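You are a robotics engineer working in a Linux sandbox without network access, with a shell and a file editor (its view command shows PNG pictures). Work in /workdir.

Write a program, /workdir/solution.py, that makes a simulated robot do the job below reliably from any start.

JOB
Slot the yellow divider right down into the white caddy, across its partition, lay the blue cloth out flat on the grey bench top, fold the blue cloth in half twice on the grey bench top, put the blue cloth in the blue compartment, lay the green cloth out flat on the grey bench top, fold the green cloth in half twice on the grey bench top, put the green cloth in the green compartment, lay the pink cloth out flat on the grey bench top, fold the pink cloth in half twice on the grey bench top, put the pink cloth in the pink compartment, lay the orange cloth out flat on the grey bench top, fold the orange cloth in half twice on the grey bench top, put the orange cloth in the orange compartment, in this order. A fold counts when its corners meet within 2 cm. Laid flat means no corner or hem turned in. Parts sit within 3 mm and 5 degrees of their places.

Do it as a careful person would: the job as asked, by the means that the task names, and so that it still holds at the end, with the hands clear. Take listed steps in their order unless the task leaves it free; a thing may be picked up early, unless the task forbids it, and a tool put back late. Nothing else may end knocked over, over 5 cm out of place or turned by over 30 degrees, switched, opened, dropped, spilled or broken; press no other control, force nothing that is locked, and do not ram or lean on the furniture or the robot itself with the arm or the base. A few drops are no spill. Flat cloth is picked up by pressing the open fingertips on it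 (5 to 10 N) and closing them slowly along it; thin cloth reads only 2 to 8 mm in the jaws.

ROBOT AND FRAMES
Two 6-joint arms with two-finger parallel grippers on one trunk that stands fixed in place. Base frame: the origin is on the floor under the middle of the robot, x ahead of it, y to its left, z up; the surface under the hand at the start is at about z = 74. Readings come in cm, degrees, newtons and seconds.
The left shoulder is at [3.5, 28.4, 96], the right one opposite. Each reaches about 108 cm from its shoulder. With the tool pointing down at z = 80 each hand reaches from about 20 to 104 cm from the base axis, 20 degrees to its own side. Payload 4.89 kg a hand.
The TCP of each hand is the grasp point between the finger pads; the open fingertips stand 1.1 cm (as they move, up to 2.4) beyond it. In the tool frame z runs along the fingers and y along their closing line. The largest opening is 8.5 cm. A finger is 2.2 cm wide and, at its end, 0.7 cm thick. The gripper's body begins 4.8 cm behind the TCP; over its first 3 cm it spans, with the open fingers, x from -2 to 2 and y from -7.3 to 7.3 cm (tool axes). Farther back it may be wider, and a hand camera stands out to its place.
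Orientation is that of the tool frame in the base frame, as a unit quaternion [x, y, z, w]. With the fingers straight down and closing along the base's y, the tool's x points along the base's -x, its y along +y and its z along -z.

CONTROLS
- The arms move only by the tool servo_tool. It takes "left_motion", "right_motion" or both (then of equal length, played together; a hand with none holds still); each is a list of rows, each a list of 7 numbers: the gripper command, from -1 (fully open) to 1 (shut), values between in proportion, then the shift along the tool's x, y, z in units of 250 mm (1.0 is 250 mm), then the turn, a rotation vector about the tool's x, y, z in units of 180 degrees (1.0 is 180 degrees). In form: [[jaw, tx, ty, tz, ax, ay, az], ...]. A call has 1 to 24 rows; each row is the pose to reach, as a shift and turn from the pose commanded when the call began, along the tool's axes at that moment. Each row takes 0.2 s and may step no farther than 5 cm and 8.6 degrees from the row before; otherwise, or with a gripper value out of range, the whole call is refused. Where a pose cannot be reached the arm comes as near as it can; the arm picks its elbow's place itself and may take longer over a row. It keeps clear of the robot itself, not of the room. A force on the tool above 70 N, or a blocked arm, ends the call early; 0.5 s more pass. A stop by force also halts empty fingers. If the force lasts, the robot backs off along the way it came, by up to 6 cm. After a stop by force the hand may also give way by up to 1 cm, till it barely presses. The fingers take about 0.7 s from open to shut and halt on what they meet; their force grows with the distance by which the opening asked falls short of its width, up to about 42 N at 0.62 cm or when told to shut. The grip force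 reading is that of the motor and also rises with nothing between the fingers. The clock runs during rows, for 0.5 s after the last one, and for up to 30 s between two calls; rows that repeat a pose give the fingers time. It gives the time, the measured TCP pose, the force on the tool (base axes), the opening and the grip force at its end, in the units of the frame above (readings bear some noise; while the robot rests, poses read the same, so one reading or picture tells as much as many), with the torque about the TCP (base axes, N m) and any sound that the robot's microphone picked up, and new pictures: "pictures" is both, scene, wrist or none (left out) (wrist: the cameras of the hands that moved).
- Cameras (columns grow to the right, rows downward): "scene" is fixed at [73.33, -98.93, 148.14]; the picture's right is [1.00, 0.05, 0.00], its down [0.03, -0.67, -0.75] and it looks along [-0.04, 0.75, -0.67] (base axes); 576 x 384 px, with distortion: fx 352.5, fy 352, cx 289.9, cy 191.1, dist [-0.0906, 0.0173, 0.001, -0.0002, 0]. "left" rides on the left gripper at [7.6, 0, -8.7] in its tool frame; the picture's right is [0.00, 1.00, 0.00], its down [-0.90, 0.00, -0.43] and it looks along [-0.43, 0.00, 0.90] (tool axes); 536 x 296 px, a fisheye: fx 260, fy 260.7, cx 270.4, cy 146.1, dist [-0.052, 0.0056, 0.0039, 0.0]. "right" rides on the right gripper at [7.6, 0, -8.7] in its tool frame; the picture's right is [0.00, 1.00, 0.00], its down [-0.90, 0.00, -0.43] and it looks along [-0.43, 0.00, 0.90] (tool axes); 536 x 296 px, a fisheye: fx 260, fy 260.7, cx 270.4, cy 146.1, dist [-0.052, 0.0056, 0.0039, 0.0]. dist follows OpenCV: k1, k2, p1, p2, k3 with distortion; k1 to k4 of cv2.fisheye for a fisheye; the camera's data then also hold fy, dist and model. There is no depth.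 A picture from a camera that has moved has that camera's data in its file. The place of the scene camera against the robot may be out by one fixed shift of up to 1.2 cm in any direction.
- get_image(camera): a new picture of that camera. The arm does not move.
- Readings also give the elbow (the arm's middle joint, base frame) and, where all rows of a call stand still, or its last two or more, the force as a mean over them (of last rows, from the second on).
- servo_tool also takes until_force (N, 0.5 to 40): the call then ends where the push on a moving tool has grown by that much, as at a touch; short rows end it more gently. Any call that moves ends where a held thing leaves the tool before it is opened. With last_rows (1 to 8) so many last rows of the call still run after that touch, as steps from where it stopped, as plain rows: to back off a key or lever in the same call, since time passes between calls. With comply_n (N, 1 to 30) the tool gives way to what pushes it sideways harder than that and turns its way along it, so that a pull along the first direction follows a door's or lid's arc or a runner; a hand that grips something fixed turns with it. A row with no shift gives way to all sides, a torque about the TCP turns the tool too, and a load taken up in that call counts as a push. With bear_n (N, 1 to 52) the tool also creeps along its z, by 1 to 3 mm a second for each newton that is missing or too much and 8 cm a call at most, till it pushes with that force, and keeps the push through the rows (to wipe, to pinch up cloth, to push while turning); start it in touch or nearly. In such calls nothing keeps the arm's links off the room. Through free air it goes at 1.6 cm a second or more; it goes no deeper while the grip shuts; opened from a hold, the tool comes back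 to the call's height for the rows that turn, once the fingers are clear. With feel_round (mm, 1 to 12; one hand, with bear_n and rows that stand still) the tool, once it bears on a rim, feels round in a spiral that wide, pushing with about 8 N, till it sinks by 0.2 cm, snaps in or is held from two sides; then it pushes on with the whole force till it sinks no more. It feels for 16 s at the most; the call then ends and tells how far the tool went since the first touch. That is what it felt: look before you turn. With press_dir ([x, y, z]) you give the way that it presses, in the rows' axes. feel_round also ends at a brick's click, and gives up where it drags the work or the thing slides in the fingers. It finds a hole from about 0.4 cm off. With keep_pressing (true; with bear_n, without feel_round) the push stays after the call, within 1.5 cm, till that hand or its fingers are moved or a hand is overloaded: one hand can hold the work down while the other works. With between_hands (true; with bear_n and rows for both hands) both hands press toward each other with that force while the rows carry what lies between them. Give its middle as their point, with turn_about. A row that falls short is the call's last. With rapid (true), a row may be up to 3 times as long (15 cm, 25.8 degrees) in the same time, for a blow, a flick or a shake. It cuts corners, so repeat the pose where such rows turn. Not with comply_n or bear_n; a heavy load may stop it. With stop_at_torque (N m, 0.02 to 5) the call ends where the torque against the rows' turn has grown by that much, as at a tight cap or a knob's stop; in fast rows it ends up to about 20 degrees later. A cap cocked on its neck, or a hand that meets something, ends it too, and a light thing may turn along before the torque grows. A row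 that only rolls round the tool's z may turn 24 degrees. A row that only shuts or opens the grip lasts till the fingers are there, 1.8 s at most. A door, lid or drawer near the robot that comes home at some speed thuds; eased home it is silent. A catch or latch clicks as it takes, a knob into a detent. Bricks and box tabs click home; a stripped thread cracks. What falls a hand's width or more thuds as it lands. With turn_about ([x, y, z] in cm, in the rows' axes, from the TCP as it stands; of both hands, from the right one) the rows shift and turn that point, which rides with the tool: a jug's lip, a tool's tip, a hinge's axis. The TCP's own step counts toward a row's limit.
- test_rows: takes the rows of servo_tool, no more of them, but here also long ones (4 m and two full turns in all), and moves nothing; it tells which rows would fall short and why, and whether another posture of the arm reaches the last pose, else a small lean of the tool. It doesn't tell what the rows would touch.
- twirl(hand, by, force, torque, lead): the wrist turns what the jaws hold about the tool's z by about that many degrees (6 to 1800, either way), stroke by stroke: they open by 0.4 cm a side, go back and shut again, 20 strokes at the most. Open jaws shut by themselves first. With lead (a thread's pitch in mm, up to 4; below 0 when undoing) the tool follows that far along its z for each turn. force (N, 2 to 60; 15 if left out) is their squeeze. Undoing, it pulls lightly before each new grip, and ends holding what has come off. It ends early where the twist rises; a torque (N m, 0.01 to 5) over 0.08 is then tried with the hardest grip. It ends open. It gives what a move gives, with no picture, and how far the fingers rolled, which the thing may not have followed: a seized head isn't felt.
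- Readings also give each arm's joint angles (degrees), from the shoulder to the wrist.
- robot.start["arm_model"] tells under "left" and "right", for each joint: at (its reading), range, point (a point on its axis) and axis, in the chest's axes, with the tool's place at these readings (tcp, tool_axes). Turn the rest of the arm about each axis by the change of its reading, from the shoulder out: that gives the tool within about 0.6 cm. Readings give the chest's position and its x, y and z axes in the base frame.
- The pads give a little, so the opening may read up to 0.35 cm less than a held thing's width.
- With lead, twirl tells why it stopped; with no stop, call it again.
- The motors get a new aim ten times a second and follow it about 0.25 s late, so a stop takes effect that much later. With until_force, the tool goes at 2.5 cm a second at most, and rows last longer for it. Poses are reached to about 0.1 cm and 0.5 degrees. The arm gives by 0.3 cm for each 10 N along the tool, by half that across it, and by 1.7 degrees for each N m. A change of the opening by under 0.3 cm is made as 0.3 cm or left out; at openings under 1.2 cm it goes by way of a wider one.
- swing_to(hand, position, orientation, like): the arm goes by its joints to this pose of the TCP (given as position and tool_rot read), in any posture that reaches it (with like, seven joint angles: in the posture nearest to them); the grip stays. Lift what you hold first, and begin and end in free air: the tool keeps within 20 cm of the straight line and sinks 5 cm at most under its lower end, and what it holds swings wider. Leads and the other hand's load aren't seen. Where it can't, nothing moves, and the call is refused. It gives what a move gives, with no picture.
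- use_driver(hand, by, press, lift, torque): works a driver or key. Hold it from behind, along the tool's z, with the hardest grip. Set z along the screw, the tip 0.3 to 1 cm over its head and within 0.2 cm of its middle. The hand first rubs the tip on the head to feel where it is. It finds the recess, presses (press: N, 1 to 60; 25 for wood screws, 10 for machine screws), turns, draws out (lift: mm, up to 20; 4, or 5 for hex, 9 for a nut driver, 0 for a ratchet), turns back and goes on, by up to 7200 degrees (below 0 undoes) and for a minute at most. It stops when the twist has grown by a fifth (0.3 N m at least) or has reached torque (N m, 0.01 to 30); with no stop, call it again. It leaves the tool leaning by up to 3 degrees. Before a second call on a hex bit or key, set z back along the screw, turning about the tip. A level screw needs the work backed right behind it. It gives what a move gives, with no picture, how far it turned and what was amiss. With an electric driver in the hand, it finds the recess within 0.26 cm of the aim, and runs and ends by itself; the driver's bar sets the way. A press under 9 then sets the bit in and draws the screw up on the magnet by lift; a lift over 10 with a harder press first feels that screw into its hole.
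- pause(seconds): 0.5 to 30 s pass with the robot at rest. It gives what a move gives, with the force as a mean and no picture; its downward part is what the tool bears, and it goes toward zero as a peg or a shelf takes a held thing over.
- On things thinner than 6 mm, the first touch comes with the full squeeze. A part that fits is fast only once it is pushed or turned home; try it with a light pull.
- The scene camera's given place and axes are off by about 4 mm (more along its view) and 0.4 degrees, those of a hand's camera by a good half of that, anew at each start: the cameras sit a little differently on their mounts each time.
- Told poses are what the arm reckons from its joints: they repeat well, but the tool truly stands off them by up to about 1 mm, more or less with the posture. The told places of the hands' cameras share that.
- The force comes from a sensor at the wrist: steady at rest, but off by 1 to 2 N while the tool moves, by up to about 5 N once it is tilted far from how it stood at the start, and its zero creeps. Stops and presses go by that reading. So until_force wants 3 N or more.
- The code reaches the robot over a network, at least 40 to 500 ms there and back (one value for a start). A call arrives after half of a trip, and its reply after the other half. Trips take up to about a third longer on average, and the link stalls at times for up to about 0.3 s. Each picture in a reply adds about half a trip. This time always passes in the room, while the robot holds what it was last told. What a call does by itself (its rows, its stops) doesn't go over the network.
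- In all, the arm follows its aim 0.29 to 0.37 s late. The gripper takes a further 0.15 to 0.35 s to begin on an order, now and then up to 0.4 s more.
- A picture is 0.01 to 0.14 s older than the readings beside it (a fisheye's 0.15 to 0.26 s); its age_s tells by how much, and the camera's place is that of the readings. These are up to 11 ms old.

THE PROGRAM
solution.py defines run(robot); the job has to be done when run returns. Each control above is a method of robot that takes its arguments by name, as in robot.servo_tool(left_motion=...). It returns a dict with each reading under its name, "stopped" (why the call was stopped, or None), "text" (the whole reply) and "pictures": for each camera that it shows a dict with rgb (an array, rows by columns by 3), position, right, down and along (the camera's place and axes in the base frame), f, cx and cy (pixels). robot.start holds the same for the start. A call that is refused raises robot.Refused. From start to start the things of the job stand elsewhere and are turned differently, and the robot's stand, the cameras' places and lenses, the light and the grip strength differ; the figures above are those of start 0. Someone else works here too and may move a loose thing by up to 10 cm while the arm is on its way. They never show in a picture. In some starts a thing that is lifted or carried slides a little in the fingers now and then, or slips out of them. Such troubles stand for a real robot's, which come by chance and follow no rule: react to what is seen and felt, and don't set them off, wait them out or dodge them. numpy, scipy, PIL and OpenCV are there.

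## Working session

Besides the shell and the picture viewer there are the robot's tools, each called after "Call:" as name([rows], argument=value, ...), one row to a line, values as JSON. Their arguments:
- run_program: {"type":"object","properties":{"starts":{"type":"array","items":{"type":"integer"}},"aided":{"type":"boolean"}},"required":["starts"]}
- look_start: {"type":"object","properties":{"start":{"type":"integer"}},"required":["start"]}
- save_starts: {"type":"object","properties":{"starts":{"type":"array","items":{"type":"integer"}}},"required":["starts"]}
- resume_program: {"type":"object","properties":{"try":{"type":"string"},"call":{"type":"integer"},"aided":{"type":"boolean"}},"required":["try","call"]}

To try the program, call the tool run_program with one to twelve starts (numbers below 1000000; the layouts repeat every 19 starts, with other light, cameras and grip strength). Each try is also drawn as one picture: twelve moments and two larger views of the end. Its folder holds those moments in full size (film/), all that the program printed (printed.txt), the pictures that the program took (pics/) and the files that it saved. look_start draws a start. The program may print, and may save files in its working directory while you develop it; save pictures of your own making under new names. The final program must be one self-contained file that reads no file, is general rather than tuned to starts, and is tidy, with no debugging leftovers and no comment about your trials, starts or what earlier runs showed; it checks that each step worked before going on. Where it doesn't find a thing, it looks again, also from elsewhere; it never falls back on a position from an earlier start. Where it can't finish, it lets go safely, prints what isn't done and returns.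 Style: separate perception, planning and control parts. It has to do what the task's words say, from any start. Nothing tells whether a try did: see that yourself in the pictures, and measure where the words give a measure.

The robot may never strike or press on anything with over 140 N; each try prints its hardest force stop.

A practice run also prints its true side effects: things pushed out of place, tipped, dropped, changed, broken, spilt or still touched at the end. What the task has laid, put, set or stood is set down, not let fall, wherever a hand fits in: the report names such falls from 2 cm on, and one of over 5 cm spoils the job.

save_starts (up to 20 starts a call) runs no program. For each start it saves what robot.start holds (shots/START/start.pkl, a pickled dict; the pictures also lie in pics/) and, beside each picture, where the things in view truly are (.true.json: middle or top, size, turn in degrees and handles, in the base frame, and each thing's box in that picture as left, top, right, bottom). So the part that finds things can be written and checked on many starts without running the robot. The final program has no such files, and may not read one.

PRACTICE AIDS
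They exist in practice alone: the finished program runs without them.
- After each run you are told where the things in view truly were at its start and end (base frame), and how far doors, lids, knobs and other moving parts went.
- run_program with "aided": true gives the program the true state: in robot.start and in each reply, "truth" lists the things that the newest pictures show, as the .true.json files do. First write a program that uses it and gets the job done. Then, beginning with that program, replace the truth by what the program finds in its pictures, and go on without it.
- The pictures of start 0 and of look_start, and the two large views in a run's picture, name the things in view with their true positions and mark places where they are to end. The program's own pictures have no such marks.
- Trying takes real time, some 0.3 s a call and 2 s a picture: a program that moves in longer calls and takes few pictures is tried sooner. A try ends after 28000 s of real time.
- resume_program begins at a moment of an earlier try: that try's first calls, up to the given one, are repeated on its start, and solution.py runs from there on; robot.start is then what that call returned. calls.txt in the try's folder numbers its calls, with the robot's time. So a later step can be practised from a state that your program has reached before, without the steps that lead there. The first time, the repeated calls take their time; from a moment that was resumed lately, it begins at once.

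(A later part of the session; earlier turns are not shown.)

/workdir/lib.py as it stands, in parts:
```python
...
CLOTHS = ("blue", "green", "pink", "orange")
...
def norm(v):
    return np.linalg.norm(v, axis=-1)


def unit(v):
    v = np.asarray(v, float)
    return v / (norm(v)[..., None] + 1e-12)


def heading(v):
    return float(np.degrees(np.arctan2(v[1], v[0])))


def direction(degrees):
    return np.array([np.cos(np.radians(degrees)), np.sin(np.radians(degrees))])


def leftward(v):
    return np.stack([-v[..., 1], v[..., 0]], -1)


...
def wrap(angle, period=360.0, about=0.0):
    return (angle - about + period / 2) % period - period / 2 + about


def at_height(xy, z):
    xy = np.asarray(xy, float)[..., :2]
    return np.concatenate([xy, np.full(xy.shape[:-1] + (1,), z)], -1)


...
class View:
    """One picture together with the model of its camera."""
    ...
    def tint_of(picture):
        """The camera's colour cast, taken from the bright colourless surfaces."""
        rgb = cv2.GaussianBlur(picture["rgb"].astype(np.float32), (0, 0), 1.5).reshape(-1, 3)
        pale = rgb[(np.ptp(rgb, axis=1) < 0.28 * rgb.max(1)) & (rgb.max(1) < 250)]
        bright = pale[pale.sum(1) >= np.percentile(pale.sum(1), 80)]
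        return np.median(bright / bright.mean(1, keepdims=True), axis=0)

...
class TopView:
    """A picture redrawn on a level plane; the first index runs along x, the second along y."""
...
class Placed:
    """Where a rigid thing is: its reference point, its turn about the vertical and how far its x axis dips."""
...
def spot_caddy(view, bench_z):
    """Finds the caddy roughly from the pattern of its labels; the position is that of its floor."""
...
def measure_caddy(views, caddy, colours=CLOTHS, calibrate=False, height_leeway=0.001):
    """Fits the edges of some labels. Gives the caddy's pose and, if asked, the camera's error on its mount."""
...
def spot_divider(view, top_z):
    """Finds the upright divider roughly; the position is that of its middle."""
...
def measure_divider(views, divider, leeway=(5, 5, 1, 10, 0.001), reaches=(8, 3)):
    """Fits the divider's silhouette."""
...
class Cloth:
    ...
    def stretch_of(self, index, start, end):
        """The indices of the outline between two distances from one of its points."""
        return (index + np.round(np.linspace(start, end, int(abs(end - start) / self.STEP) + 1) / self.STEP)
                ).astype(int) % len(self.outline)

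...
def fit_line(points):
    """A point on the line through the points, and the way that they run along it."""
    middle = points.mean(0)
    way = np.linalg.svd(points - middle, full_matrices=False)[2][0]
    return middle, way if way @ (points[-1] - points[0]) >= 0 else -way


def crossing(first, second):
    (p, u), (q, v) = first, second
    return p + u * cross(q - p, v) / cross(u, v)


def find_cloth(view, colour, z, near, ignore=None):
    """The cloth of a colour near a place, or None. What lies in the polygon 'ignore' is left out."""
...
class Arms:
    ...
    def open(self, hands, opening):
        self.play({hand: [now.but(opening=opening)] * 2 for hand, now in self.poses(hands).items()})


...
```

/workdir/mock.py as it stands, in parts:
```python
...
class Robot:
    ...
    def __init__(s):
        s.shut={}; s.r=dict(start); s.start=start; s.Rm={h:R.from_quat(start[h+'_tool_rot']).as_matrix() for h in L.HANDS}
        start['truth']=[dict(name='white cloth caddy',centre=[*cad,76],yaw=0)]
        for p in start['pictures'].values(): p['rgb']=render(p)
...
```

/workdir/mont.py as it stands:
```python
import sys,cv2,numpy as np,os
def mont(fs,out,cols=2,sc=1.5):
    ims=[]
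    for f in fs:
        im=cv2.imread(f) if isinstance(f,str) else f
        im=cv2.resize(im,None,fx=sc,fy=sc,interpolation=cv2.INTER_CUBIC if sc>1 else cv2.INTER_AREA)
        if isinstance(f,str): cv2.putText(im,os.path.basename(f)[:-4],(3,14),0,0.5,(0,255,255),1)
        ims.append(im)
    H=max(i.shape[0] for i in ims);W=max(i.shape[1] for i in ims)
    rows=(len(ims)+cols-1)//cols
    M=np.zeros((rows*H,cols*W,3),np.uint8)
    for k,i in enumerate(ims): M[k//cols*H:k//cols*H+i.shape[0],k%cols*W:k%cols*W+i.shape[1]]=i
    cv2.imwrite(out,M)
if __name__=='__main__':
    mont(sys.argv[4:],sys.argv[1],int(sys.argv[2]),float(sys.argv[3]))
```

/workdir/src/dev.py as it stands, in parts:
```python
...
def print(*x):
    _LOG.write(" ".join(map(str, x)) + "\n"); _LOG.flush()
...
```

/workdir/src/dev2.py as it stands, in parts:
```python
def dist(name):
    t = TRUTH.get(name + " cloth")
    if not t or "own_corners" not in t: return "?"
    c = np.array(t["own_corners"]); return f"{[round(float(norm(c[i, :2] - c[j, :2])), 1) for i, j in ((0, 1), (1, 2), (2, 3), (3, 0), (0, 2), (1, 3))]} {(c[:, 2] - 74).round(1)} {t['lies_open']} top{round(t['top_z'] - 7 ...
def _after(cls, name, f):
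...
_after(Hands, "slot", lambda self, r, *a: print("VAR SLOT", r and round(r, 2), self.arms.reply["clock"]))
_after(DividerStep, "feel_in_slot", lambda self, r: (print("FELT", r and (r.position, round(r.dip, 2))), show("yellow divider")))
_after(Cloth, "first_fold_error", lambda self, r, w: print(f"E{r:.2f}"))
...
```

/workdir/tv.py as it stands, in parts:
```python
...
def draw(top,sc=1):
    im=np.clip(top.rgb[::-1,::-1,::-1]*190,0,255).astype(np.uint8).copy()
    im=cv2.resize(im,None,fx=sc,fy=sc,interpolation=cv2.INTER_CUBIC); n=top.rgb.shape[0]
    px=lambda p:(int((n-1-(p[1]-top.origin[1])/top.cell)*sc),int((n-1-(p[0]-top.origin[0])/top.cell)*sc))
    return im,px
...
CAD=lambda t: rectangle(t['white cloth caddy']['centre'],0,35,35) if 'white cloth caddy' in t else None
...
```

```bash
cd /workdir; cat > /tmp/b.py <<'E'
import pickle,numpy as np,cv2
from lib import *
np.set_printoptions(precision=2,suppress=True,linewidth=200)
def load(run,ns):
    ps=[pickle.load(open(f'runs/{run}/v{n:04d}.pkl','rb')) for n in ns]; t=View.tint_of(pickle.load(open(f'runs/{run}/v0003.pkl','rb'))['pic'])
    return [View(p['pic'],t) for p in ps],ps[-1]['truth']
for ns in ((3,5,7,9,11),(32,34,36,38,40),(62,64,66,68,70),(90,92,94,96,98)):
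    if ns[0]==62: ns=(61,63,65,67,69)
    try: views,T=load('049_start212',ns)
    except Exception as e: print(e); continue
    c=spot_caddy(views[0],74); c,_=measure_caddy(views[:1],c); c,m=measure_caddy(views,Placed(at_height(c.position,74.39),c.yaw),calibrate=True)
    print('caddy',c,m,T['white cloth caddy']['centre'],T['white cloth caddy']['yaw']); print(' true',T['yellow divider']['centre'],T['yellow divider']['yaw'],T['yellow divider'].get('tilt'))
    ds=[spot_divider(v,73.94+5.8) for v in views]; print(' rough',ds)
    d=next(d for d in ds if d); d=replace(d,yaw=wrap(d.yaw,180))
    for lee,re in (((5,5,1,10,.001),(8,3)),((5,5,1,10,5),(8,3)),((5,5,1,10,5),(20,10,3)),((5,5,1,10,5),(24,16,8,3))):
        try: print('  ',re,measure_divider(views,d,lee,re))
        except Trouble as e: print('  ',re,e)
E
PYTHONPATH=.:$PYTHONPATH python3 /tmp/b.py; ls runs/049_start212/*.pkl | xargs -n1 basename | tr '\n' ' '; grep -h "SLOT" runs/04*/log.txt | awk '{print $3}' | tr '\n' ' '
```

```text
caddy Placed(position=array([ 48.97, -41.99,  74.39]), yaw=np.float64(0.15207509762185745), dip=np.float64(1.9254281592877185e-06)) [-0.22  0.09  0.05  0.26 -0.01 -0.14] [49.0, -42.0, 76.0] -90.0
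 true [49.0, -21.0, 77.2] -90.0 0
 rough [Placed(position=array([ 48.56, -20.97,  77.14]), yaw=1.0809218883514404, dip=0.0), None, None, None, Placed(position=array([ 48.88, -21.19,  77.14]), yaw=-0.0, dip=0.0)]
   (8, 3) Placed(position=array([ 49.04, -20.96,  77.25]), yaw=np.float64(0.1824827387239784), dip=np.float64(7.213983850192979e-05))
   (8, 3) Placed(position=array([ 49.04, -20.96,  77.25]), yaw=np.float64(0.1762676029602107), dip=np.float64(0.1408016389669212))
   (20, 10, 3) Placed(position=array([ 49.04, -20.96,  77.26]), yaw=np.float64(0.17322490300190135), dip=np.float64(0.1416794648732542))
   (24, 16, 8, 3) Placed(position=array([ 49.04, -20.96,  77.26]), yaw=np.float64(0.17135349452940354), dip=np.float64(0.14949145137146766))
caddy Placed(position=array([ 49.26, -41.42,  74.39]), yaw=np.float64(-1.5260764917117469), dip=np.float64(-4.60259114295458e-05)) [-0.24  0.08  0.02  0.28 -0.06 -0.15] [49.3, -41.4, 76.0] -92.0
 true [49.0, -21.0, 77.2] -90.0 0
 rough [Placed(position=array([ 48.47, -20.96,  77.14]), yaw=1.3971771001815796, dip=0.0), None, None, None, Placed(position=array([ 48.83, -21.25,  77.14]), yaw=180.0, dip=0.0)]
   (8, 3) Placed(position=array([ 49.  , -20.95,  77.35]), yaw=np.float64(0.5416803086442586), dip=np.float64(0.0001241245974145551))
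   (8, 3) Placed(position=array([ 48.99, -20.95,  77.37]), yaw=np.float64(0.4801046560818077), dip=np.float64(0.28108802498130786))
   (20, 10, 3) Placed(position=array([ 48.99, -20.95,  77.37]), yaw=np.float64(0.4868113377814678), dip=np.float64(0.26442220472431666))
   (24, 16, 8, 3) Placed(position=array([ 49.  , -20.95,  77.37]), yaw=np.float64(0.47053651264768026), dip=np.float64(0.29530002863299043))
caddy Placed(position=array([ 49.67, -40.89,  74.39]), yaw=np.float64(-3.2346068583383047), dip=np.float64(-0.00010796308621789867)) [-0.25  0.09  0.02  0.27 -0.06 -0.25] [49.7, -40.9, 76.0] -93.0
 true [49.0, -21.0, 78.1] -89.0 5
 rough [Placed(position=array([ 48.27, -20.51,  77.14]), yaw=178.84654998779297, dip=0.0), None, None, None, Placed(position=array([ 48.07, -21.84,  77.14]), yaw=3.4267923831939697, dip=0.0)]
   (8, 3) Placed(position=array([ 46.93, -20.79,  78.08]), yaw=np.float64(-2.046947014814851), dip=np.float64(8.72013346739325e-05))
   (8, 3) Placed(position=array([ 47.34, -20.99,  78.41]), yaw=np.float64(0.648383746790297), dip=np.float64(4.844841499751912))
   (20, 10, 3) Placed(position=array([ 49.06, -20.97,  78.26]), yaw=np.float64(0.6674481195678482), dip=np.float64(4.799233586329083))
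   (24, 16, 8, 3) Placed(position=array([ 49.05, -20.97,  78.26]), yaw=np.float64(0.6670492337140599), dip=np.float64(4.801883725146467))
caddy Placed(position=array([ 52.05, -41.46,  74.39]), yaw=np.float64(-4.878971777404099), dip=np.float64(-0.0001640968640132085)) [-0.23  0.09  0.02  0.28 -0.05 -0.21] [52.1, -41.5, 76.0] -95.0
 true [49.3, -20.8, 77.2] -92.0 4
 rough [None, None, None, None, Placed(position=array([ 49.2 , -20.87,  77.14]), yaw=178.09085083007812, dip=0.0)]
   (8, 3) the pictures of a thing disagree
   (8, 3) Placed(position=array([ 49.31, -20.6 ,  77.45]), yaw=np.float64(-2.6508852377799927), dip=np.float64(1.1921797289004272))
   (20, 10, 3) Placed(position=array([ 49.37, -20.6 ,  77.46]), yaw=np.float64(-2.763001704376373), dip=np.float64(1.3880628233171808))
   (24, 16, 8, 3) Placed(position=array([ 49.37, -20.6 ,  77.46]), yaw=np.float64(-2.76388744884812), dip=np.float64(1.3850343309783848))
v0001.pkl v0003.pkl v0005.pkl v0007.pkl v0009.pkl v0011.pkl v0016.pkl v0020.pkl v0029.pkl v0030.pkl v0032.pkl v0034.pkl v0036.pkl v0038.pkl v0040.pkl v0045.pkl v0049.pkl v0058.pkl v0059.pkl v0061.pkl v0063.pkl v0065.pkl v0067.pkl v0069.pkl v0074.pkl v0078.pkl v0087.pkl v0088.pkl v0090.pkl v0092.pkl v0094.pkl v0096.pkl v0098.pkl v0103.pkl v0104.pkl v0106.pkl v0108.pkl v0110.pkl v0112.pkl v0114.pkl v0119.pkl 0.14 0.07 0.07 0.14 0.1 0.12 0.13 0.09 1.95 3.91 0.17 0.14 0.17 0.19 0.16 1.76 1.94 1.11 0.36 0.09 0.23 0.09 0.07 0.11 0.09 0.1 0.18 0.08 0.12 1.93 1.88 1.04 0.16 0.16 0.13 0.09 0.13 
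```

```bash
cd /workdir; grep -n "test\|PLAN" runs/049_start222/log.txt | cut -c1-330 | head -12;  grep -c " test " runs/049_start222/log.txt; grep "edge" runs/049_start222/log.txt | cut -c1-200
```

```text
48:  #40 test 8 every row is in reach
49:PLAN 39 [('l', 67.1, 20.3, -57.4, 0.0)] | 1 way-65  t30 d4
63:  #52 test 8 every row is in reach
64:PLAN 51 [('l', 53.8, 24.8, -12.9, 0.0)] | 1 way-65  t30 d4
78:  #64 test 8 every row is in reach
79:PLAN 63 [('l', 69.2, 5.6, 126.0, 0.0)] | 1 way-65  t30 d4
93:  #76 test 8 every row is in reach
94:PLAN 75 [('l', 61.9, 32.0, -117.0, 0.0)] | 1 way-65  t30 d4
107:  #86 test 8 every row is in reach
108:PLAN 85 [('l', 57.8, 22.8, 37.8, 0.0)] | 1 way-65  t30 d4
121:  #97 test 8 every row is in reach
122:PLAN 96 [('l', 60.0, 29.8, -12.5, 0.0)] | 1 way-65  t30 d4
29
```

```bash
cd /workdir; cat > t35.py <<'E'
"""corner heights and offsets through the stages of each folded cloth"""
import sys,glob,re,pickle,numpy as np
np.set_printoptions(precision=1,suppress=True,linewidth=200,floatmode='fixed')
for f in sorted(glob.glob(f"runs/{sys.argv[1]}*/log.txt")):
    d=f[:-7]; seq=[]
    L=[l.split() for l in open(f) if l.startswith("SEE")]
    for i,p in enumerate(L):
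        th=float(p[3])
        if th==0.15 and not(i+1<len(L) and float(L[i+1][3])>0.15): continue
        if th==0.3 and i+1<len(L) and float(L[i+1][3])==0.3: continue
        T=pickle.load(open(d+f"v{int(p[1]):04d}.pkl","rb"))["truth"][p[2]+" cloth"]; c=np.array(T["own_corners"]); D=np.linalg.norm(c[:,None,:2]-c[:,:2],axis=-1)
        z=" ".join(f"{v:.1f}" for v in c[:,2]-(74.4 if th==1 else 74))
        if th==0.15: print(f"\n{d[14:-1]}{p[2][0]} #{p[1]} near{np.sort(np.argsort(c[:,0])[:2])} z[{z}]",end=" ")
        elif D.max()>10: print(f"| F1#{p[1]} {np.sort(D,1)[:,1]} z[{z}]",end=" ") if th==0.4 else 0
        else:
            m=np.array(T["centre"][:2]); u=c[:,:2].mean(0)-m; u/=np.linalg.norm(u); q=c[:,:2]@u
            print(f"| {dict({.7:'F2',.3:'ov',1:'ST'})[th]}#{p[1]} {D.max():.1f} in{q.max()-q} z[{z}]",end=" ")
print()
E
python3 t35.py 049; cat tz.py
```

```text
213b #57 near[2 3] z[0.2 0.1 0.6 0.3] | F1#67 [1.4 1.4 1.4 1.4] z[0.1 0.9 0.8 0.6] | F2#84 1.6 in[0.3 0.3 0.2 0.0] z[1.0 0.6 0.5 0.8] | ov#92 1.5 in[0.2 0.4 0.1 0.0] z[0.4 0.0 0.3 0.1] | ST#105 1.6 in[0.3 0.0 0.0 0.0] z[0.9 0.5 0.4 0.6] 
213g #169 near[2 3] z[0.6 0.3 0.1 0.7] | F1#179 [0.7 0.4 0.4 0.7] z[2.2 0.5 0.3 0.2] | F2#201 1.8 in[0.0 0.6 0.8 1.8] z[0.6 0.3 0.2 1.6] | ov#210 1.7 in[0.0 0.6 0.8 1.7] z[-0.3 -0.3 -0.4 1.5] | ST#222 1.9 in[0.0 0.2 0.3 1.9] z[0.5 0.3 0.2 2.1] 
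213p #362 near[1 2] z[0.2 1.2 0.6 0.4] | F1#372 [1.6 1.6 0.3 0.3] z[0.4 1.6 1.1 0.1] 
216b #57 near[2 3] z[0.2 0.1 0.8 0.5] | F1#67 [0.7 0.6 0.6 0.7] z[0.4 0.1 0.1 0.1] | F2#83 1.4 in[0.0 1.3 1.2 0.7] z[0.4 1.8 1.8 0.1] | ov#90 1.0 in[0.0 0.7 0.7 0.7] z[-0.6 1.3 1.2 -0.8] | ST#102 2.0 in[0.0 1.6 1.4 0.1] z[0.5 1.6 1.5 0.1] 
216g #171 near[0 3] z[0.1 0.1 0.8 0.1] | F1#181 [1.2 1.2 0.9 0.9] z[0.1 0.1 0.1 0.5] | F2#197 1.4 in[0.2 1.4 0.4 0.0] z[1.3 1.2 0.1 0.3] | ov#204 1.5 in[0.0 1.3 0.4 0.1] z[0.7 0.7 -0.6 -0.7] | ST#216 2.1 in[0.3 1.8 0.0 0.0] z[1.4 1.2 0.1 0.2] 
216p #302 near[0 3] z[0.2 0.1 0.6 0.2] | F1#312 [4.1 4.1 1.8 1.8] z[0.2 0.1 0.6 0.1] 
220b #55 near[2 3] z[0.4 0.1 0.4 1.4] | F1#65 [0.6 0.4 0.4 0.6] z[0.1 0.8 1.0 1.6] | F2#82 0.5 in[0.1 0.4 0.1 0.0] z[1.2 0.3 0.4 0.9] | ov#94 0.7 in[0.0 0.6 0.2 0.0] z[0.3 -0.8 -0.6 -0.2] | ST#106 0.6 in[0.4 0.1 0.0 0.1] z[1.1 0.5 0.4 1.0] 
220g #171 near[2 3] z[0.4 0.2 0.5 0.4] | F1#181 [0.6 0.8 0.8 0.6] z[1.5 0.7 0.1 0.5] | F2#203 0.7 in[0.0 0.2 0.3 0.6] z[0.6 0.5 0.1 1.1] | ov#210 0.8 in[0.0 0.3 0.6 0.6] z[0.2 0.0 -0.5 0.9] | ST#222 1.4 in[0.4 0.1 0.0 1.2] z[0.6 0.5 0.1 1.2] 
220p #253 near[1 2] z[0.2 0.1 0.1 0.2] | F1#263 [2.4 2.4 0.8 0.8] z[0.1 0.1 0.2 0.1] 
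220p #303 near[1 2] z[0.1 1.0 0.1 0.2] | F1#313 [2.7 2.7 1.0 1.0] z[0.3 1.4 0.1 0.1] 
225b #62 near[2 3] z[0.3 0.1 1.3 1.3] | F1#72 [0.6 0.4 0.4 0.6] z[0.1 0.7 1.7 1.6] | F2#89 0.8 in[0.0 0.5 0.2 0.1] z[1.7 0.5 0.8 0.6] | ov#97 1.6 in[0.2 0.8 0.6 0.0] z[0.8 0.2 0.4 -0.1] | ST#110 1.4 in[0.4 0.4 0.4 0.0] z[1.0 0.4 0.6 0.5] 
225g #207 near[0 3] z[0.6 0.1 0.1 0.7] | F1#217 [1.4 1.4 1.2 1.2] z[0.1 0.3 0.1 0.1] | F2#239 1.1 in[0.9 0.4 0.0 1.1] z[1.1 0.7 0.2 0.1] | ov#248 1.1 in[0.7 0.3 0.0 1.1] z[0.8 0.3 -0.4 -0.4] | ST#262 1.2 in[1.2 0.7 0.0 1.1] z[1.9 1.7 1.2 1.0] 
225p #306 near[1 2] z[0.1 0.2 0.1 0.7] | F1#316 [0.8 0.8 1.0 1.0] z[0.4 0.3 0.3 0.1] | F2#333 0.9 in[0.6 0.1 0.0 0.9] z[0.8 0.4 0.2 0.1] | ov#342 0.9 in[0.4 0.1 0.0 0.9] z[0.6 0.2 -0.3 -0.4] | ST#356 0.9 in[0.8 0.1 0.0 0.4] z[0.8 0.5 0.2 0.1] 
225o #377 near[2 3] z[0.1 1.2 0.1 0.1] | F1#387 [0.6 0.7 0.7 0.6] z[0.4 1.9 1.3 0.1] | F2#409 0.8 in[0.0 0.7 0.8 0.5] z[0.2 0.5 0.7 0.1] | ov#418 0.7 in[0.0 0.6 0.7 0.5] z[-0.5 0.0 0.2 -0.6] 
"""tz.py cols colour RUN start:n,n ... : contrast-stretched top views"""
import sys
from tv import *
T=[]; cl=sys.argv[2]
for a in sys.argv[4:]:
    d,ns=a.split(':')
    for n in ns.split(','):
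        x=load(f'runs/{sys.argv[3]}_start{d}/v{int(n):04d}.pkl'); t=x['truth'][cl+' cloth']
        top=TopView(x['view'],74.15,t['centre'],16,16/110); im,px=draw(top)
        g=cv2.cvtColor(im,cv2.COLOR_BGR2GRAY).astype(float); m=np.median(g[80:140,80:140]); im=np.uint8(np.clip(im+1.5*(g-m)[...,None]+25,0,255)).copy()
        for p in t['own_corners']: cv2.circle(im,px(p),3,(0,0,255) if p[2]<74.9 else (0,160,0),1)
        cv2.putText(im,f"{d}#{n}",(2,11),0,0.45,(0,0,255),1); T.append(im)
mont(T,'v/a.png',int(sys.argv[1]),1)
```

```bash
cd /workdir; cat tv.py; cat > ty.py <<'E'
"""ty.py cols RUN start+colourletter:n,n ... : contrast-stretched top views, scaled to the cloth"""
import sys
from tv import *
T=[]
for a in sys.argv[3:]:
    d,ns=a.split(':'); cl=next(c for c in CLOTHS if c[0]==d[-1]); d=d[:-1]
    for n in ns.split(','):
        x=load(f'runs/{sys.argv[2]}_start{d}/v{int(n):04d}.pkl'); t=x['truth'][cl+' cloth']; h=16 if t['lies_open']>0.35 else 9.5
        top=TopView(x['view'],74.15 if h>10 else 74.7,t['centre'],h,h/110); im,px=draw(top)
        g=cv2.cvtColor(im,cv2.COLOR_BGR2GRAY).astype(float); m=np.median(g[80:140,80:140]); im=np.uint8(np.clip(im+1.5*(g-m)[...,None]+25,0,255)).copy()
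        for k,p in enumerate(t['own_corners']):
            v=x['view'].position; q=v+(np.array(p)-v)*((74.15 if h>10 else 74.7)-v[2])/(p[2]-v[2]); cv2.circle(im,px(q),2,(0,0,255),1)
        cv2.putText(im,f"{d}#{n}",(2,11),0,0.45,(0,0,255),1); T.append(im)
mont(T,'v/a.png',int(sys.argv[1]),1)
E
python3 ty.py 5 049 213g:169,179,201,210,222 216b:57,67,83,90,102 216g:171,181,197,204,216 220p:253,263,303,313 216p:302
```

```text
import sys,pickle,glob,numpy as np,cv2
from lib import *
from mont import mont
def load(f):
    d=pickle.load(open(f,'rb')); d['view']=View(d['pic'],View.tint_of(d['pic'])); return d
def draw(top,sc=1):
    im=np.clip(top.rgb[::-1,::-1,::-1]*190,0,255).astype(np.uint8).copy()
    im=cv2.resize(im,None,fx=sc,fy=sc,interpolation=cv2.INTER_CUBIC); n=top.rgb.shape[0]
    px=lambda p:(int((n-1-(p[1]-top.origin[1])/top.cell)*sc),int((n-1-(p[0]-top.origin[0])/top.cell)*sc))
    return im,px
def tile(f,cl,half=20,cell=0.125,z=74.5):
    d=load(f); t=d['truth'][cl+' cloth']
    top=TopView(d['view'],z,t['centre'],half,cell); im,px=draw(top)
    for k,c in enumerate(t['own_corners']):
        cv2.circle(im,px(c),3,(0,255,255),1); cv2.putText(im,f"{k}:{c[2]-74:.1f}",px(c),0,0.4,(0,255,255),1)
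    cv2.putText(im,f[5:-4],(2,10),0,0.4,(255,255,255),1)
    return im
CAD=lambda t: rectangle(t['white cloth caddy']['centre'],0,35,35) if 'white cloth caddy' in t else None
def ctile(f,cl,half=16,cell=0.12,d=None,label=None):
    d=d or load(f); t=d['truth'][cl+' cloth']
    c=find_cloth(d['view'],cl,74.15,t['centre'],CAD(d['truth']))
    top=TopView(d['view'],74.15,c.middle if c else t['centre'],half,cell); im,px=draw(top)
    for k,p in enumerate(t['own_corners']):
        cv2.circle(im,px(p),4,(0,255,255) if p[2]<74.9 else (255,255,0),1)
    if c:
        for p in c.outline[::3]: cv2.circle(im,px(p),0,(0,0,0),1)
        for k in c.corners():
            if k.promise>0.03:
                for w in (k.ahead,k.behind): cv2.line(im,px(k.tip),px(k.tip+2.5*w),(0,0,255),1)
                cv2.putText(im,f"{k.promise*100:.0f}",px(k.tip),0,0.45,(0,0,200),1)
    cv2.putText(im,label or f[5:-4]+('' if c and c.whole else ' CUT'),(2,10),0,0.4,(0,0,0),1)
    return im
```

View /workdir/v/a.png

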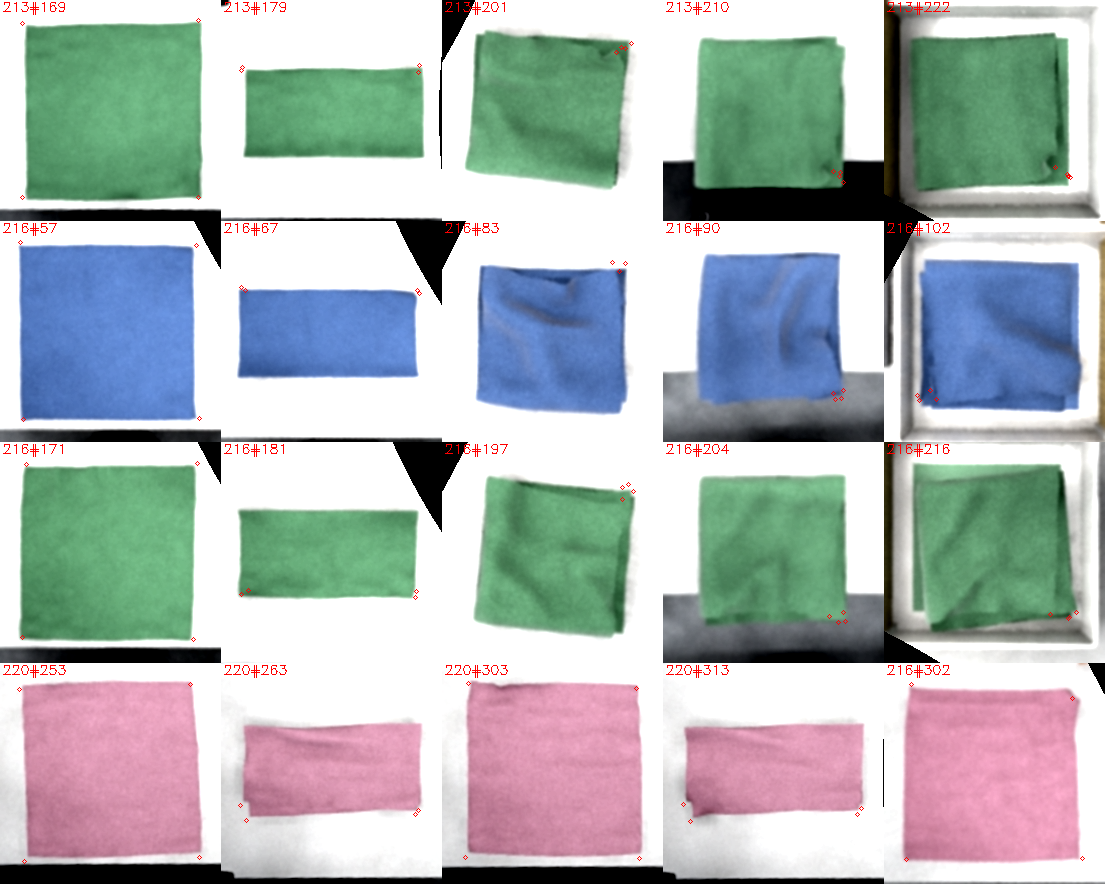

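```bash
cd /workdir; cat > t36.py <<'E'
"""signed offsets (long = out through the short hem, lat = out through the long hem) of the layers 2,3,4 against the bottom one"""
import sys,glob,re,pickle,numpy as np
from lib import *
from tv import load,CAD
fm=lambda v:"["+" ".join(f"{x:4.1f}" for x in v)+"]"
R={}
for run in sys.argv[1:]:
  for f in sorted(glob.glob(f"runs/{run}*/log.txt")):
    d=f[:-7]; order=None; way=None; tag=""
    for l in open(f):
        p=l.split()
        if l.startswith("PLAN") and "clamp" in l: tag=l.split("clamp")[1].strip()
        if l.startswith("VAR") and p[1] in("away","toward"): way=p[1]
        if not l.startswith("SEE"): continue
        th=float(p[3]); x=pickle.load(open(d+f"v{int(p[1]):04d}.pkl","rb")); T=x["truth"].get(p[2]+" cloth")
        if not T or "own_corners" not in T: continue
        c=np.array(T["own_corners"]); D=norm(c[:,None,:2]-c[:,:2])
        if th<0.2: flat=c; continue
        if D.max()>10:
            flipped=c[:,0]<c[:,0].mean(); near=flat[:,0]<flat[:,0].mean(); top=~near if way=="toward" else near
            order=np.argsort(np.where(flipped,3-top,top*1),kind='stable'); prev=None; continue
        v=load(d+f"v{int(p[1]):04d}.pkl")['view']; cl=find_cloth(v,p[2],74.7,T['centre'],None if th==1 else CAD(x['truth']))
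        if cl is None: continue
        fr=np.roll(cl.frame,-np.argmin(norm(cl.frame-c[:,:2].mean(0))),0); u=unit(fr[0]-fr[2]); lo,la=direction(heading(u)+45),direction(heading(u)-45)
        q=c[order][:,:2]; q=q[1:]-q[0]; k={.7:'F2',.3:'ov',.4:'ov',1:'ST'}[th]
        if k=='ov': prev=(q@lo,q@la); continue
        print(f"{run} {d[14:-1]}{p[2][0]}" if k=='F2' else " "*8,k,f"{D.max():.1f} long",fm(q@lo),"lat",fm(q@la),"z",fm(c[order][:,2]-(74.4 if th==1 else 74)),tag,way if k=='F2' else '')
        R.setdefault(k,[]).append(np.r_[q@lo,q@la])
for k,v in R.items(): print(k,fm(np.median(v,0)),fm(np.std(v,0)))
E
python3 t36.py 046 048 049
```

```text
046 209b F2 0.5 long [ 0.0  0.0 -0.1] lat [ 0.3  0.0 -0.2] z [ 0.1  0.3  1.0  1.1] 60/0 y0 150 None
         ST 0.9 long [ 0.0 -0.1 -0.3] lat [ 0.0 -0.6 -0.8] z [ 0.2  0.3  0.9  1.0] 60/0 y0 to146 
046 209g F2 1.1 long [-0.3 -0.4 -1.1] lat [ 0.1  0.2  0.4] z [ 0.2  0.8  0.9  1.1] 60/0 y0 150 None
         ST 1.4 long [-0.2 -0.3 -1.4] lat [-0.1 -0.5 -0.1] z [ 0.2  0.7  0.7  0.9] 60/0 y0 to-124 
046 209p F2 0.9 long [-0.1 -0.4 -0.2] lat [-0.7 -0.4  0.2] z [ 0.5  0.4  1.1  1.0] 60/0 y-0 150 None
         ST 1.2 long [-0.0 -1.1 -0.4] lat [-0.6 -0.5 -0.0] z [ 0.4  0.2  0.9  0.8] 60/0 y0 to147 
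046 215b F2 0.7 long [ 0.4 -0.1  0.5] lat [ 0.4  0.3 -0.1] z [ 0.4  0.7  0.9  1.5] 60/0 y8 150 None
         ST 1.6 long [ 0.6  1.2  0.7] lat [-0.1 -1.1 -1.4] z [ 0.6  0.8  0.6  1.1] 60/0 y8 to147 
046 215g F2 4.4 long [-3.7 -1.9 -1.5] lat [-2.4 -0.2  0.6] z [ 0.8  0.1  3.2  2.2] 60/0 y8 150 None
046 218b F2 1.6 long [ 0.0 -0.7  0.9] lat [ 0.2 -0.7 -0.3] z [ 0.2  0.3  0.7  1.5] 54/8 y2 150 None
         ST 0.9 long [-0.0  0.8  0.7] lat [ 0.1 -0.2 -0.2] z [ 0.2  0.3  0.1  0.8] 54/8 y6 to57 
046 218g F2 1.8 long [ 0.2  1.3  1.4] lat [-0.6 -1.2 -0.6] z [ 1.3  0.9  1.4  1.5] 52/15 y2 150 None
         ST 2.3 long [ 0.0  0.8  2.0] lat [-0.2 -0.9 -1.2] z [ 0.8  0.5  1.0  1.0] 54/8 y4 to-121 
046 226b F2 0.8 long [-0.0  0.7  0.8] lat [ 0.1  0.3  0.0] z [ 0.1  0.2  0.8  1.0] 52/15 y0 150 None
         ST 1.3 long [-0.2  1.0  0.2] lat [-0.1 -0.5 -0.3] z [ 0.1  0.3  0.6  0.9] 54/0 y5 to58 
046 226g F2 2.5 long [ 1.5  1.9  1.8] lat [ 1.6  1.5  0.2] z [ 0.1  0.9  0.7  2.3] 52/15 y-0 150 None
         ST 2.6 long [ 1.4  2.5  1.8] lat [ 1.5  0.9  0.2] z [ 0.1  0.7  0.1  1.6] 54/0 y3 to-122 
046 227b F2 0.5 long [-0.1  0.1 -0.1] lat [ 0.5  0.2  0.4] z [ 0.1  0.2  0.5  0.7] 60/0 y-0 150 None
         ST 0.5 long [ 0.0  0.2 -0.3] lat [ 0.0 -0.2 -0.0] z [ 0.1  0.3  0.6  0.8] 60/0 y0 to146 
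046 227g F2 2.3 long [-0.2  0.1 -1.6] lat [ 0.0 -0.2 -1.7] z [ 0.1  0.3  0.5  0.7] 60/0 y0 150 None
         ST 2.8 long [-0.1  0.0 -1.8] lat [-0.3 -0.6 -2.2] z [ 0.1  0.3  0.6  0.7] 60/0 y0 to-124 
046 227p F2 0.4 long [ 0.2 -0.1 -0.0] lat [ 0.3  0.2 -0.1] z [ 0.3  0.5  0.8  1.3] 60/0 y-0 150 None
         ST 0.9 long [ 0.0 -0.1 -0.3] lat [-0.1 -0.8 -0.9] z [ 0.3  0.5  0.7  1.2] 60/0 y0 to147 
046 227o F2 1.2 long [ 0.4  0.2  0.4] lat [-0.0 -0.6 -1.1] z [ 0.1  0.8  0.8  0.9] 60/0 y-0 150 None
         ST 1.2 long [ 0.2  0.0  0.0] lat [-0.3 -0.9 -1.2] z [ 0.1  0.8  0.8  1.0] 60/0 y0 to-123 
048 209b F2 1.0 long [-0.0 -0.4 -0.8] lat [-0.6 -0.4 -0.6] z [ 0.2  0.3  0.6  1.9] 60/0 y4 150 None
         ST 2.4 long [-0.1 -1.3 -2.1] lat [-0.8 -0.8 -1.1] z [ 0.2  0.8  1.1  2.2] 60/0 y4 to147 
048 209g F2 1.0 long [ 0.3 -0.0 -0.3] lat [-0.9 -1.0 -0.4] z [ 0.1  0.3  0.5  0.4] 60/0 y6 150 None
         ST 1.7 long [ 0.2 -0.2 -0.6] lat [-1.0 -1.7 -1.2] z [ 0.1  0.3  0.6  0.5] 60/0 y8 to-123 
048 209p F2 0.9 long [-0.0 -0.4 -0.9] lat [-0.2 -0.3 -0.2] z [ 0.1  0.6  0.7  1.0] 60/0 y6 150 None
         ST 1.7 long [-0.1 -0.6 -1.2] lat [-0.3 -1.1 -1.2] z [ 0.1  0.8  0.6  1.1] 60/0 y6 to146 
048 212b F2 2.0 long [-0.7  1.3  0.7] lat [-0.6 -0.3 -0.4] z [ 0.2  1.0  0.7  1.1] 48/30 y-0 150 None
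         ST 0.7 long [-0.5 -0.0 -0.6] lat [ 0.1  0.3  0.4] z [ 0.1  0.6  0.9  1.3] 52/15 y3 to58 
048 212g F2 2.7 long [ 0.3  2.3  1.1] lat [ 0.0 -1.5 -0.5] z [ 0.4  0.7  0.6  2.2] 48/30 y0 150 None
048 215b F2 1.6 long [ 0.1 -0.1 -0.6] lat [ 0.6 -0.1 -0.8] z [ 0.2  0.3  1.5  1.5] 60/0 y10 150 None
         ST 1.8 long [-0.0 -0.5 -1.4] lat [ 0.5 -0.0 -0.6] z [ 0.2  0.4  1.4  1.6] 60/0 y10 to147 
048 218b F2 1.4 long [-0.2  1.2  0.5] lat [ 0.1 -0.2 -0.1] z [ 0.1  0.3  0.1  1.1] 48/22 y8 150 None
         ST 1.4 long [-0.0  1.2  0.1] lat [ 0.2 -0.4 -0.2] z [ 0.1  0.3  0.6  1.3] 54/0 y8 to57 
048 227b F2 0.6 long [-0.1  0.5 -0.1] lat [-0.3 -0.3 -0.3] z [ 0.2  0.4  0.5  1.4] 60/0 y-4 150 None
         ST 1.2 long [-0.2 -0.1 -0.8] lat [-0.5 -0.7 -0.9] z [ 0.3  0.4  0.7  1.6] 60/0 y-2 to147 
048 227g F2 0.8 long [ 0.2  0.4  0.1] lat [-0.8 -0.1 -0.3] z [ 0.1  0.6  0.6  1.1] 60/0 y0 150 None
         ST 0.9 long [ 0.2  0.2 -0.4] lat [-0.9 -0.4 -0.5] z [ 0.1  0.6  0.7  1.0] 60/0 y0 to-123 
048 227p F2 0.8 long [ 0.4  0.4  0.7] lat [-0.3 -0.5 -0.3] z [ 0.1  0.2  0.9  1.7] 60/0 y0 150 None
049 213b F2 1.6 long [ 0.9 -0.1  0.0] lat [-0.7  0.5  0.0] z [ 0.6  0.5  0.8  1.0] 52/15 y6 150 away
         ST 1.6 long [ 0.7 -0.4 -0.5] lat [-0.8  0.4  0.1] z [ 0.5  0.4  0.6  0.9] 54/0 y6 to59 
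049 213g F2 1.8 long [-0.1  0.4 -0.8] lat [ 0.3  0.8 -0.6] z [ 0.2  0.3  0.6  1.6] 52/15 y0 150 toward
         ST 1.9 long [-0.0  0.2 -1.3] lat [ 0.1  0.2 -1.0] z [ 0.2  0.3  0.5  2.1] 54/8 y2 to-123 
049 216b F2 1.4 long [ 0.6 -0.4  0.3] lat [ 0.4 -0.4 -1.0] z [ 0.1  0.4  1.8  1.8] 60/0 y6 150 toward
         ST 2.0 long [ 0.4 -0.8  0.0] lat [-0.3 -1.5 -2.0] z [ 0.1  0.5  1.6  1.5] 60/0 y6 to148 
049 216g F2 1.4 long [-0.3  0.0 -1.3] lat [ 0.9  0.3 -0.1] z [ 0.1  0.3  1.3  1.2] 60/0 y6 150 away
         ST 2.1 long [-0.1  0.2 -1.9] lat [ 0.1 -0.7 -0.6] z [ 0.1  0.2  1.4  1.2] 60/0 y6 to-123 
049 220b F2 0.5 long [ 0.5  0.3  0.5] lat [-0.0  0.3 -0.0] z [ 0.3  0.4  0.9  1.2] 60/0 y-0 150 away
         ST 0.6 long [ 0.5  0.3  0.1] lat [-0.3 -0.3 -0.4] z [ 0.5  0.4  1.0  1.1] 60/0 y0 to146 
049 220g F2 0.7 long [-0.3 -0.0 -0.6] lat [ 0.6  0.5  0.3] z [ 0.1  0.5  0.6  1.1] 60/0 y-0 150 toward
         ST 1.4 long [-0.3 -0.4 -1.3] lat [ 0.2 -0.1 -0.5] z [ 0.1  0.5  0.6  1.2] 60/0 y0 to-123 
049 225b F2 0.8 long [ 0.1  0.7  0.8] lat [ 0.3 -0.1 -0.1] z [ 0.5  0.8  0.6  1.7] 52/15 y8 150 away
         ST 1.4 long [ 0.1  1.2  0.3] lat [-0.1 -0.6 -0.3] z [ 0.4  0.6  0.5  1.0] 54/0 y5 to58 
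049 225g F2 1.1 long [ 0.5  0.1 -0.0] lat [ 1.0  0.8  0.2] z [ 0.1  0.2  0.7  1.1] 52/15 y6 150 toward
         ST 1.2 long [ 0.6  0.0 -0.3] lat [ 1.1  0.6  0.4] z [ 1.0  1.2  1.7  1.9] 54/0 y6 to-123 
049 225p F2 0.9 long [ 0.9  0.9  0.7] lat [ 0.3  0.1 -0.3] z [ 0.1  0.2  0.4  0.8] 52/15 y6 150 away
         ST 0.9 long [ 0.7  0.7  0.3] lat [-0.1 -0.3 -0.8] z [ 0.1  0.2  0.5  0.8] 54/0 y6 to146 
049 225o F2 0.8 long [ 0.5  0.0  0.0] lat [ 0.2 -0.3 -0.4] z [ 0.1  0.2  0.5  0.7] 52/15 y6 150 toward
F2 [ 0.1  0.1  0.0  0.1 -0.1 -0.2] [ 0.8  0.8  0.8  0.7  0.6  0.5]
ST [ 0.0  0.0 -0.3 -0.1 -0.5 -0.6] [ 0.4  0.8  1.0  0.5  0.6  0.6]
```

```bash
cd /workdir; cat > t37.py <<'E'
"""corner nick measures against the true inward displacement of flat cloths' corners"""
import sys,glob,re,pickle,numpy as np,cv2
from lib import *
from tv import *
R=[];IM=[]
for run in sys.argv[1:]:
  for f in sorted(glob.glob(f"runs/{run}*/log.txt")):
    d=f[:-7]
    for l in open(f):
        p=l.split()
        if not(l.startswith("SEE") and p[3]=='0.15' and p[6][0]=='u' and float(p[6][1:])<0.45): continue
        x=load(d+f"v{int(p[1]):04d}.pkl"); T=x["truth"][p[2]+" cloth"]; c=np.array(T["own_corners"])
        cl=find_cloth(x['view'],p[2],74.1,T['centre'],CAD(x['truth'])); fr=cl.frame
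        c=c[[np.argmin(norm(c[:,:2]-q)) for q in fr]]
        sh=np.median(c[:,:2]-fr-0.25*unit(fr-fr.mean(0)),0)
        for k in range(4):
            u=unit(fr[k]-fr[k-2]); inn=(fr[k]+sh+0.25*u-c[k,:2])
            nick=fr[k]@u-(cl.outline@u).max()
            i=np.argmax(cl.outline@u); L=[fit_line(cl.outline[cl.stretch_of(i,2.5*s,6.5*s)]) for s in(1,-1)]; loc=crossing(*L)@u-(cl.outline@u).max()
            dep=(cl.outline@u).max()-cl.outline@u; w=np.ptp(cl.outline[dep<0.5]@leftward(u))
            R.append((norm(inn)*np.sign(inn@u),c[k,2]-74,nick,loc,w,float(p[6][1:])))
            top=TopView(x['view'],74.1,fr[k]-2*u,3.5,3.5/36); im,px=draw(top); cv2.circle(im,px(c[k,:2]-sh),1,(0,0,255),1)
            cv2.putText(im,f"{R[-1][0]:.1f} z{R[-1][1]:.1f}",(1,8),0,0.33,(0,0,0),1);cv2.putText(im,f"{nick:.1f} {loc:.1f} {w:.1f}",(1,70),0,0.33,(0,0,160),1); IM.append(im)
R=np.array(R); o=np.argsort(-R[:,0]); print(len(R))
np.set_printoptions(precision=2,suppress=True,linewidth=200)
for a,b in((-9,.4),(.4,.8),(.8,1.2),(1.2,1.6),(1.6,2),(2,9)):
    m=(R[:,0]>=a)&(R[:,0]<b); print(a,b,m.sum(),*[np.percentile(R[m,j],[0,10,50,90,100]) for j in(2,3,4)])
mont([IM[i] for i in o[:75]],'v/a.png',15,1)
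E
python3 t37.py 046 048 049
```

```text
408
-9 0.4 207 [-0.13  0.11  0.29  0.52  0.71] [-0.38 -0.03  0.18  0.38  0.67] [0.87 1.08 1.3  1.51 1.72]
0.4 0.8 138 [-0.13  0.23  0.4   0.63  0.89] [-0.4   0.01  0.26  0.5   0.69] [0.81 1.1  1.37 1.69 2.4 ]
0.8 1.2 33 [0.18 0.35 0.59 0.87 1.3 ] [-0.47 -0.1   0.37  0.65  1.07] [1.03 1.21 1.45 2.35 2.59]
1.2 1.6 8 [0.72 0.73 0.93 1.34 1.35] [-0.23  0.2   0.66  1.08  1.12] [1.34 1.46 1.94 2.66 2.81]
1.6 2 13 [0.56 0.68 0.93 1.08 1.17] [0.36 0.64 0.85 0.95 1.34] [1.58 2.04 2.72 2.78 3.3 ]
2 9 9 [0.85 0.94 1.12 1.25 1.28] [0.73 0.99 1.24 1.33 1.37] [2.16 2.47 3.14 3.4  3.4 ]
```

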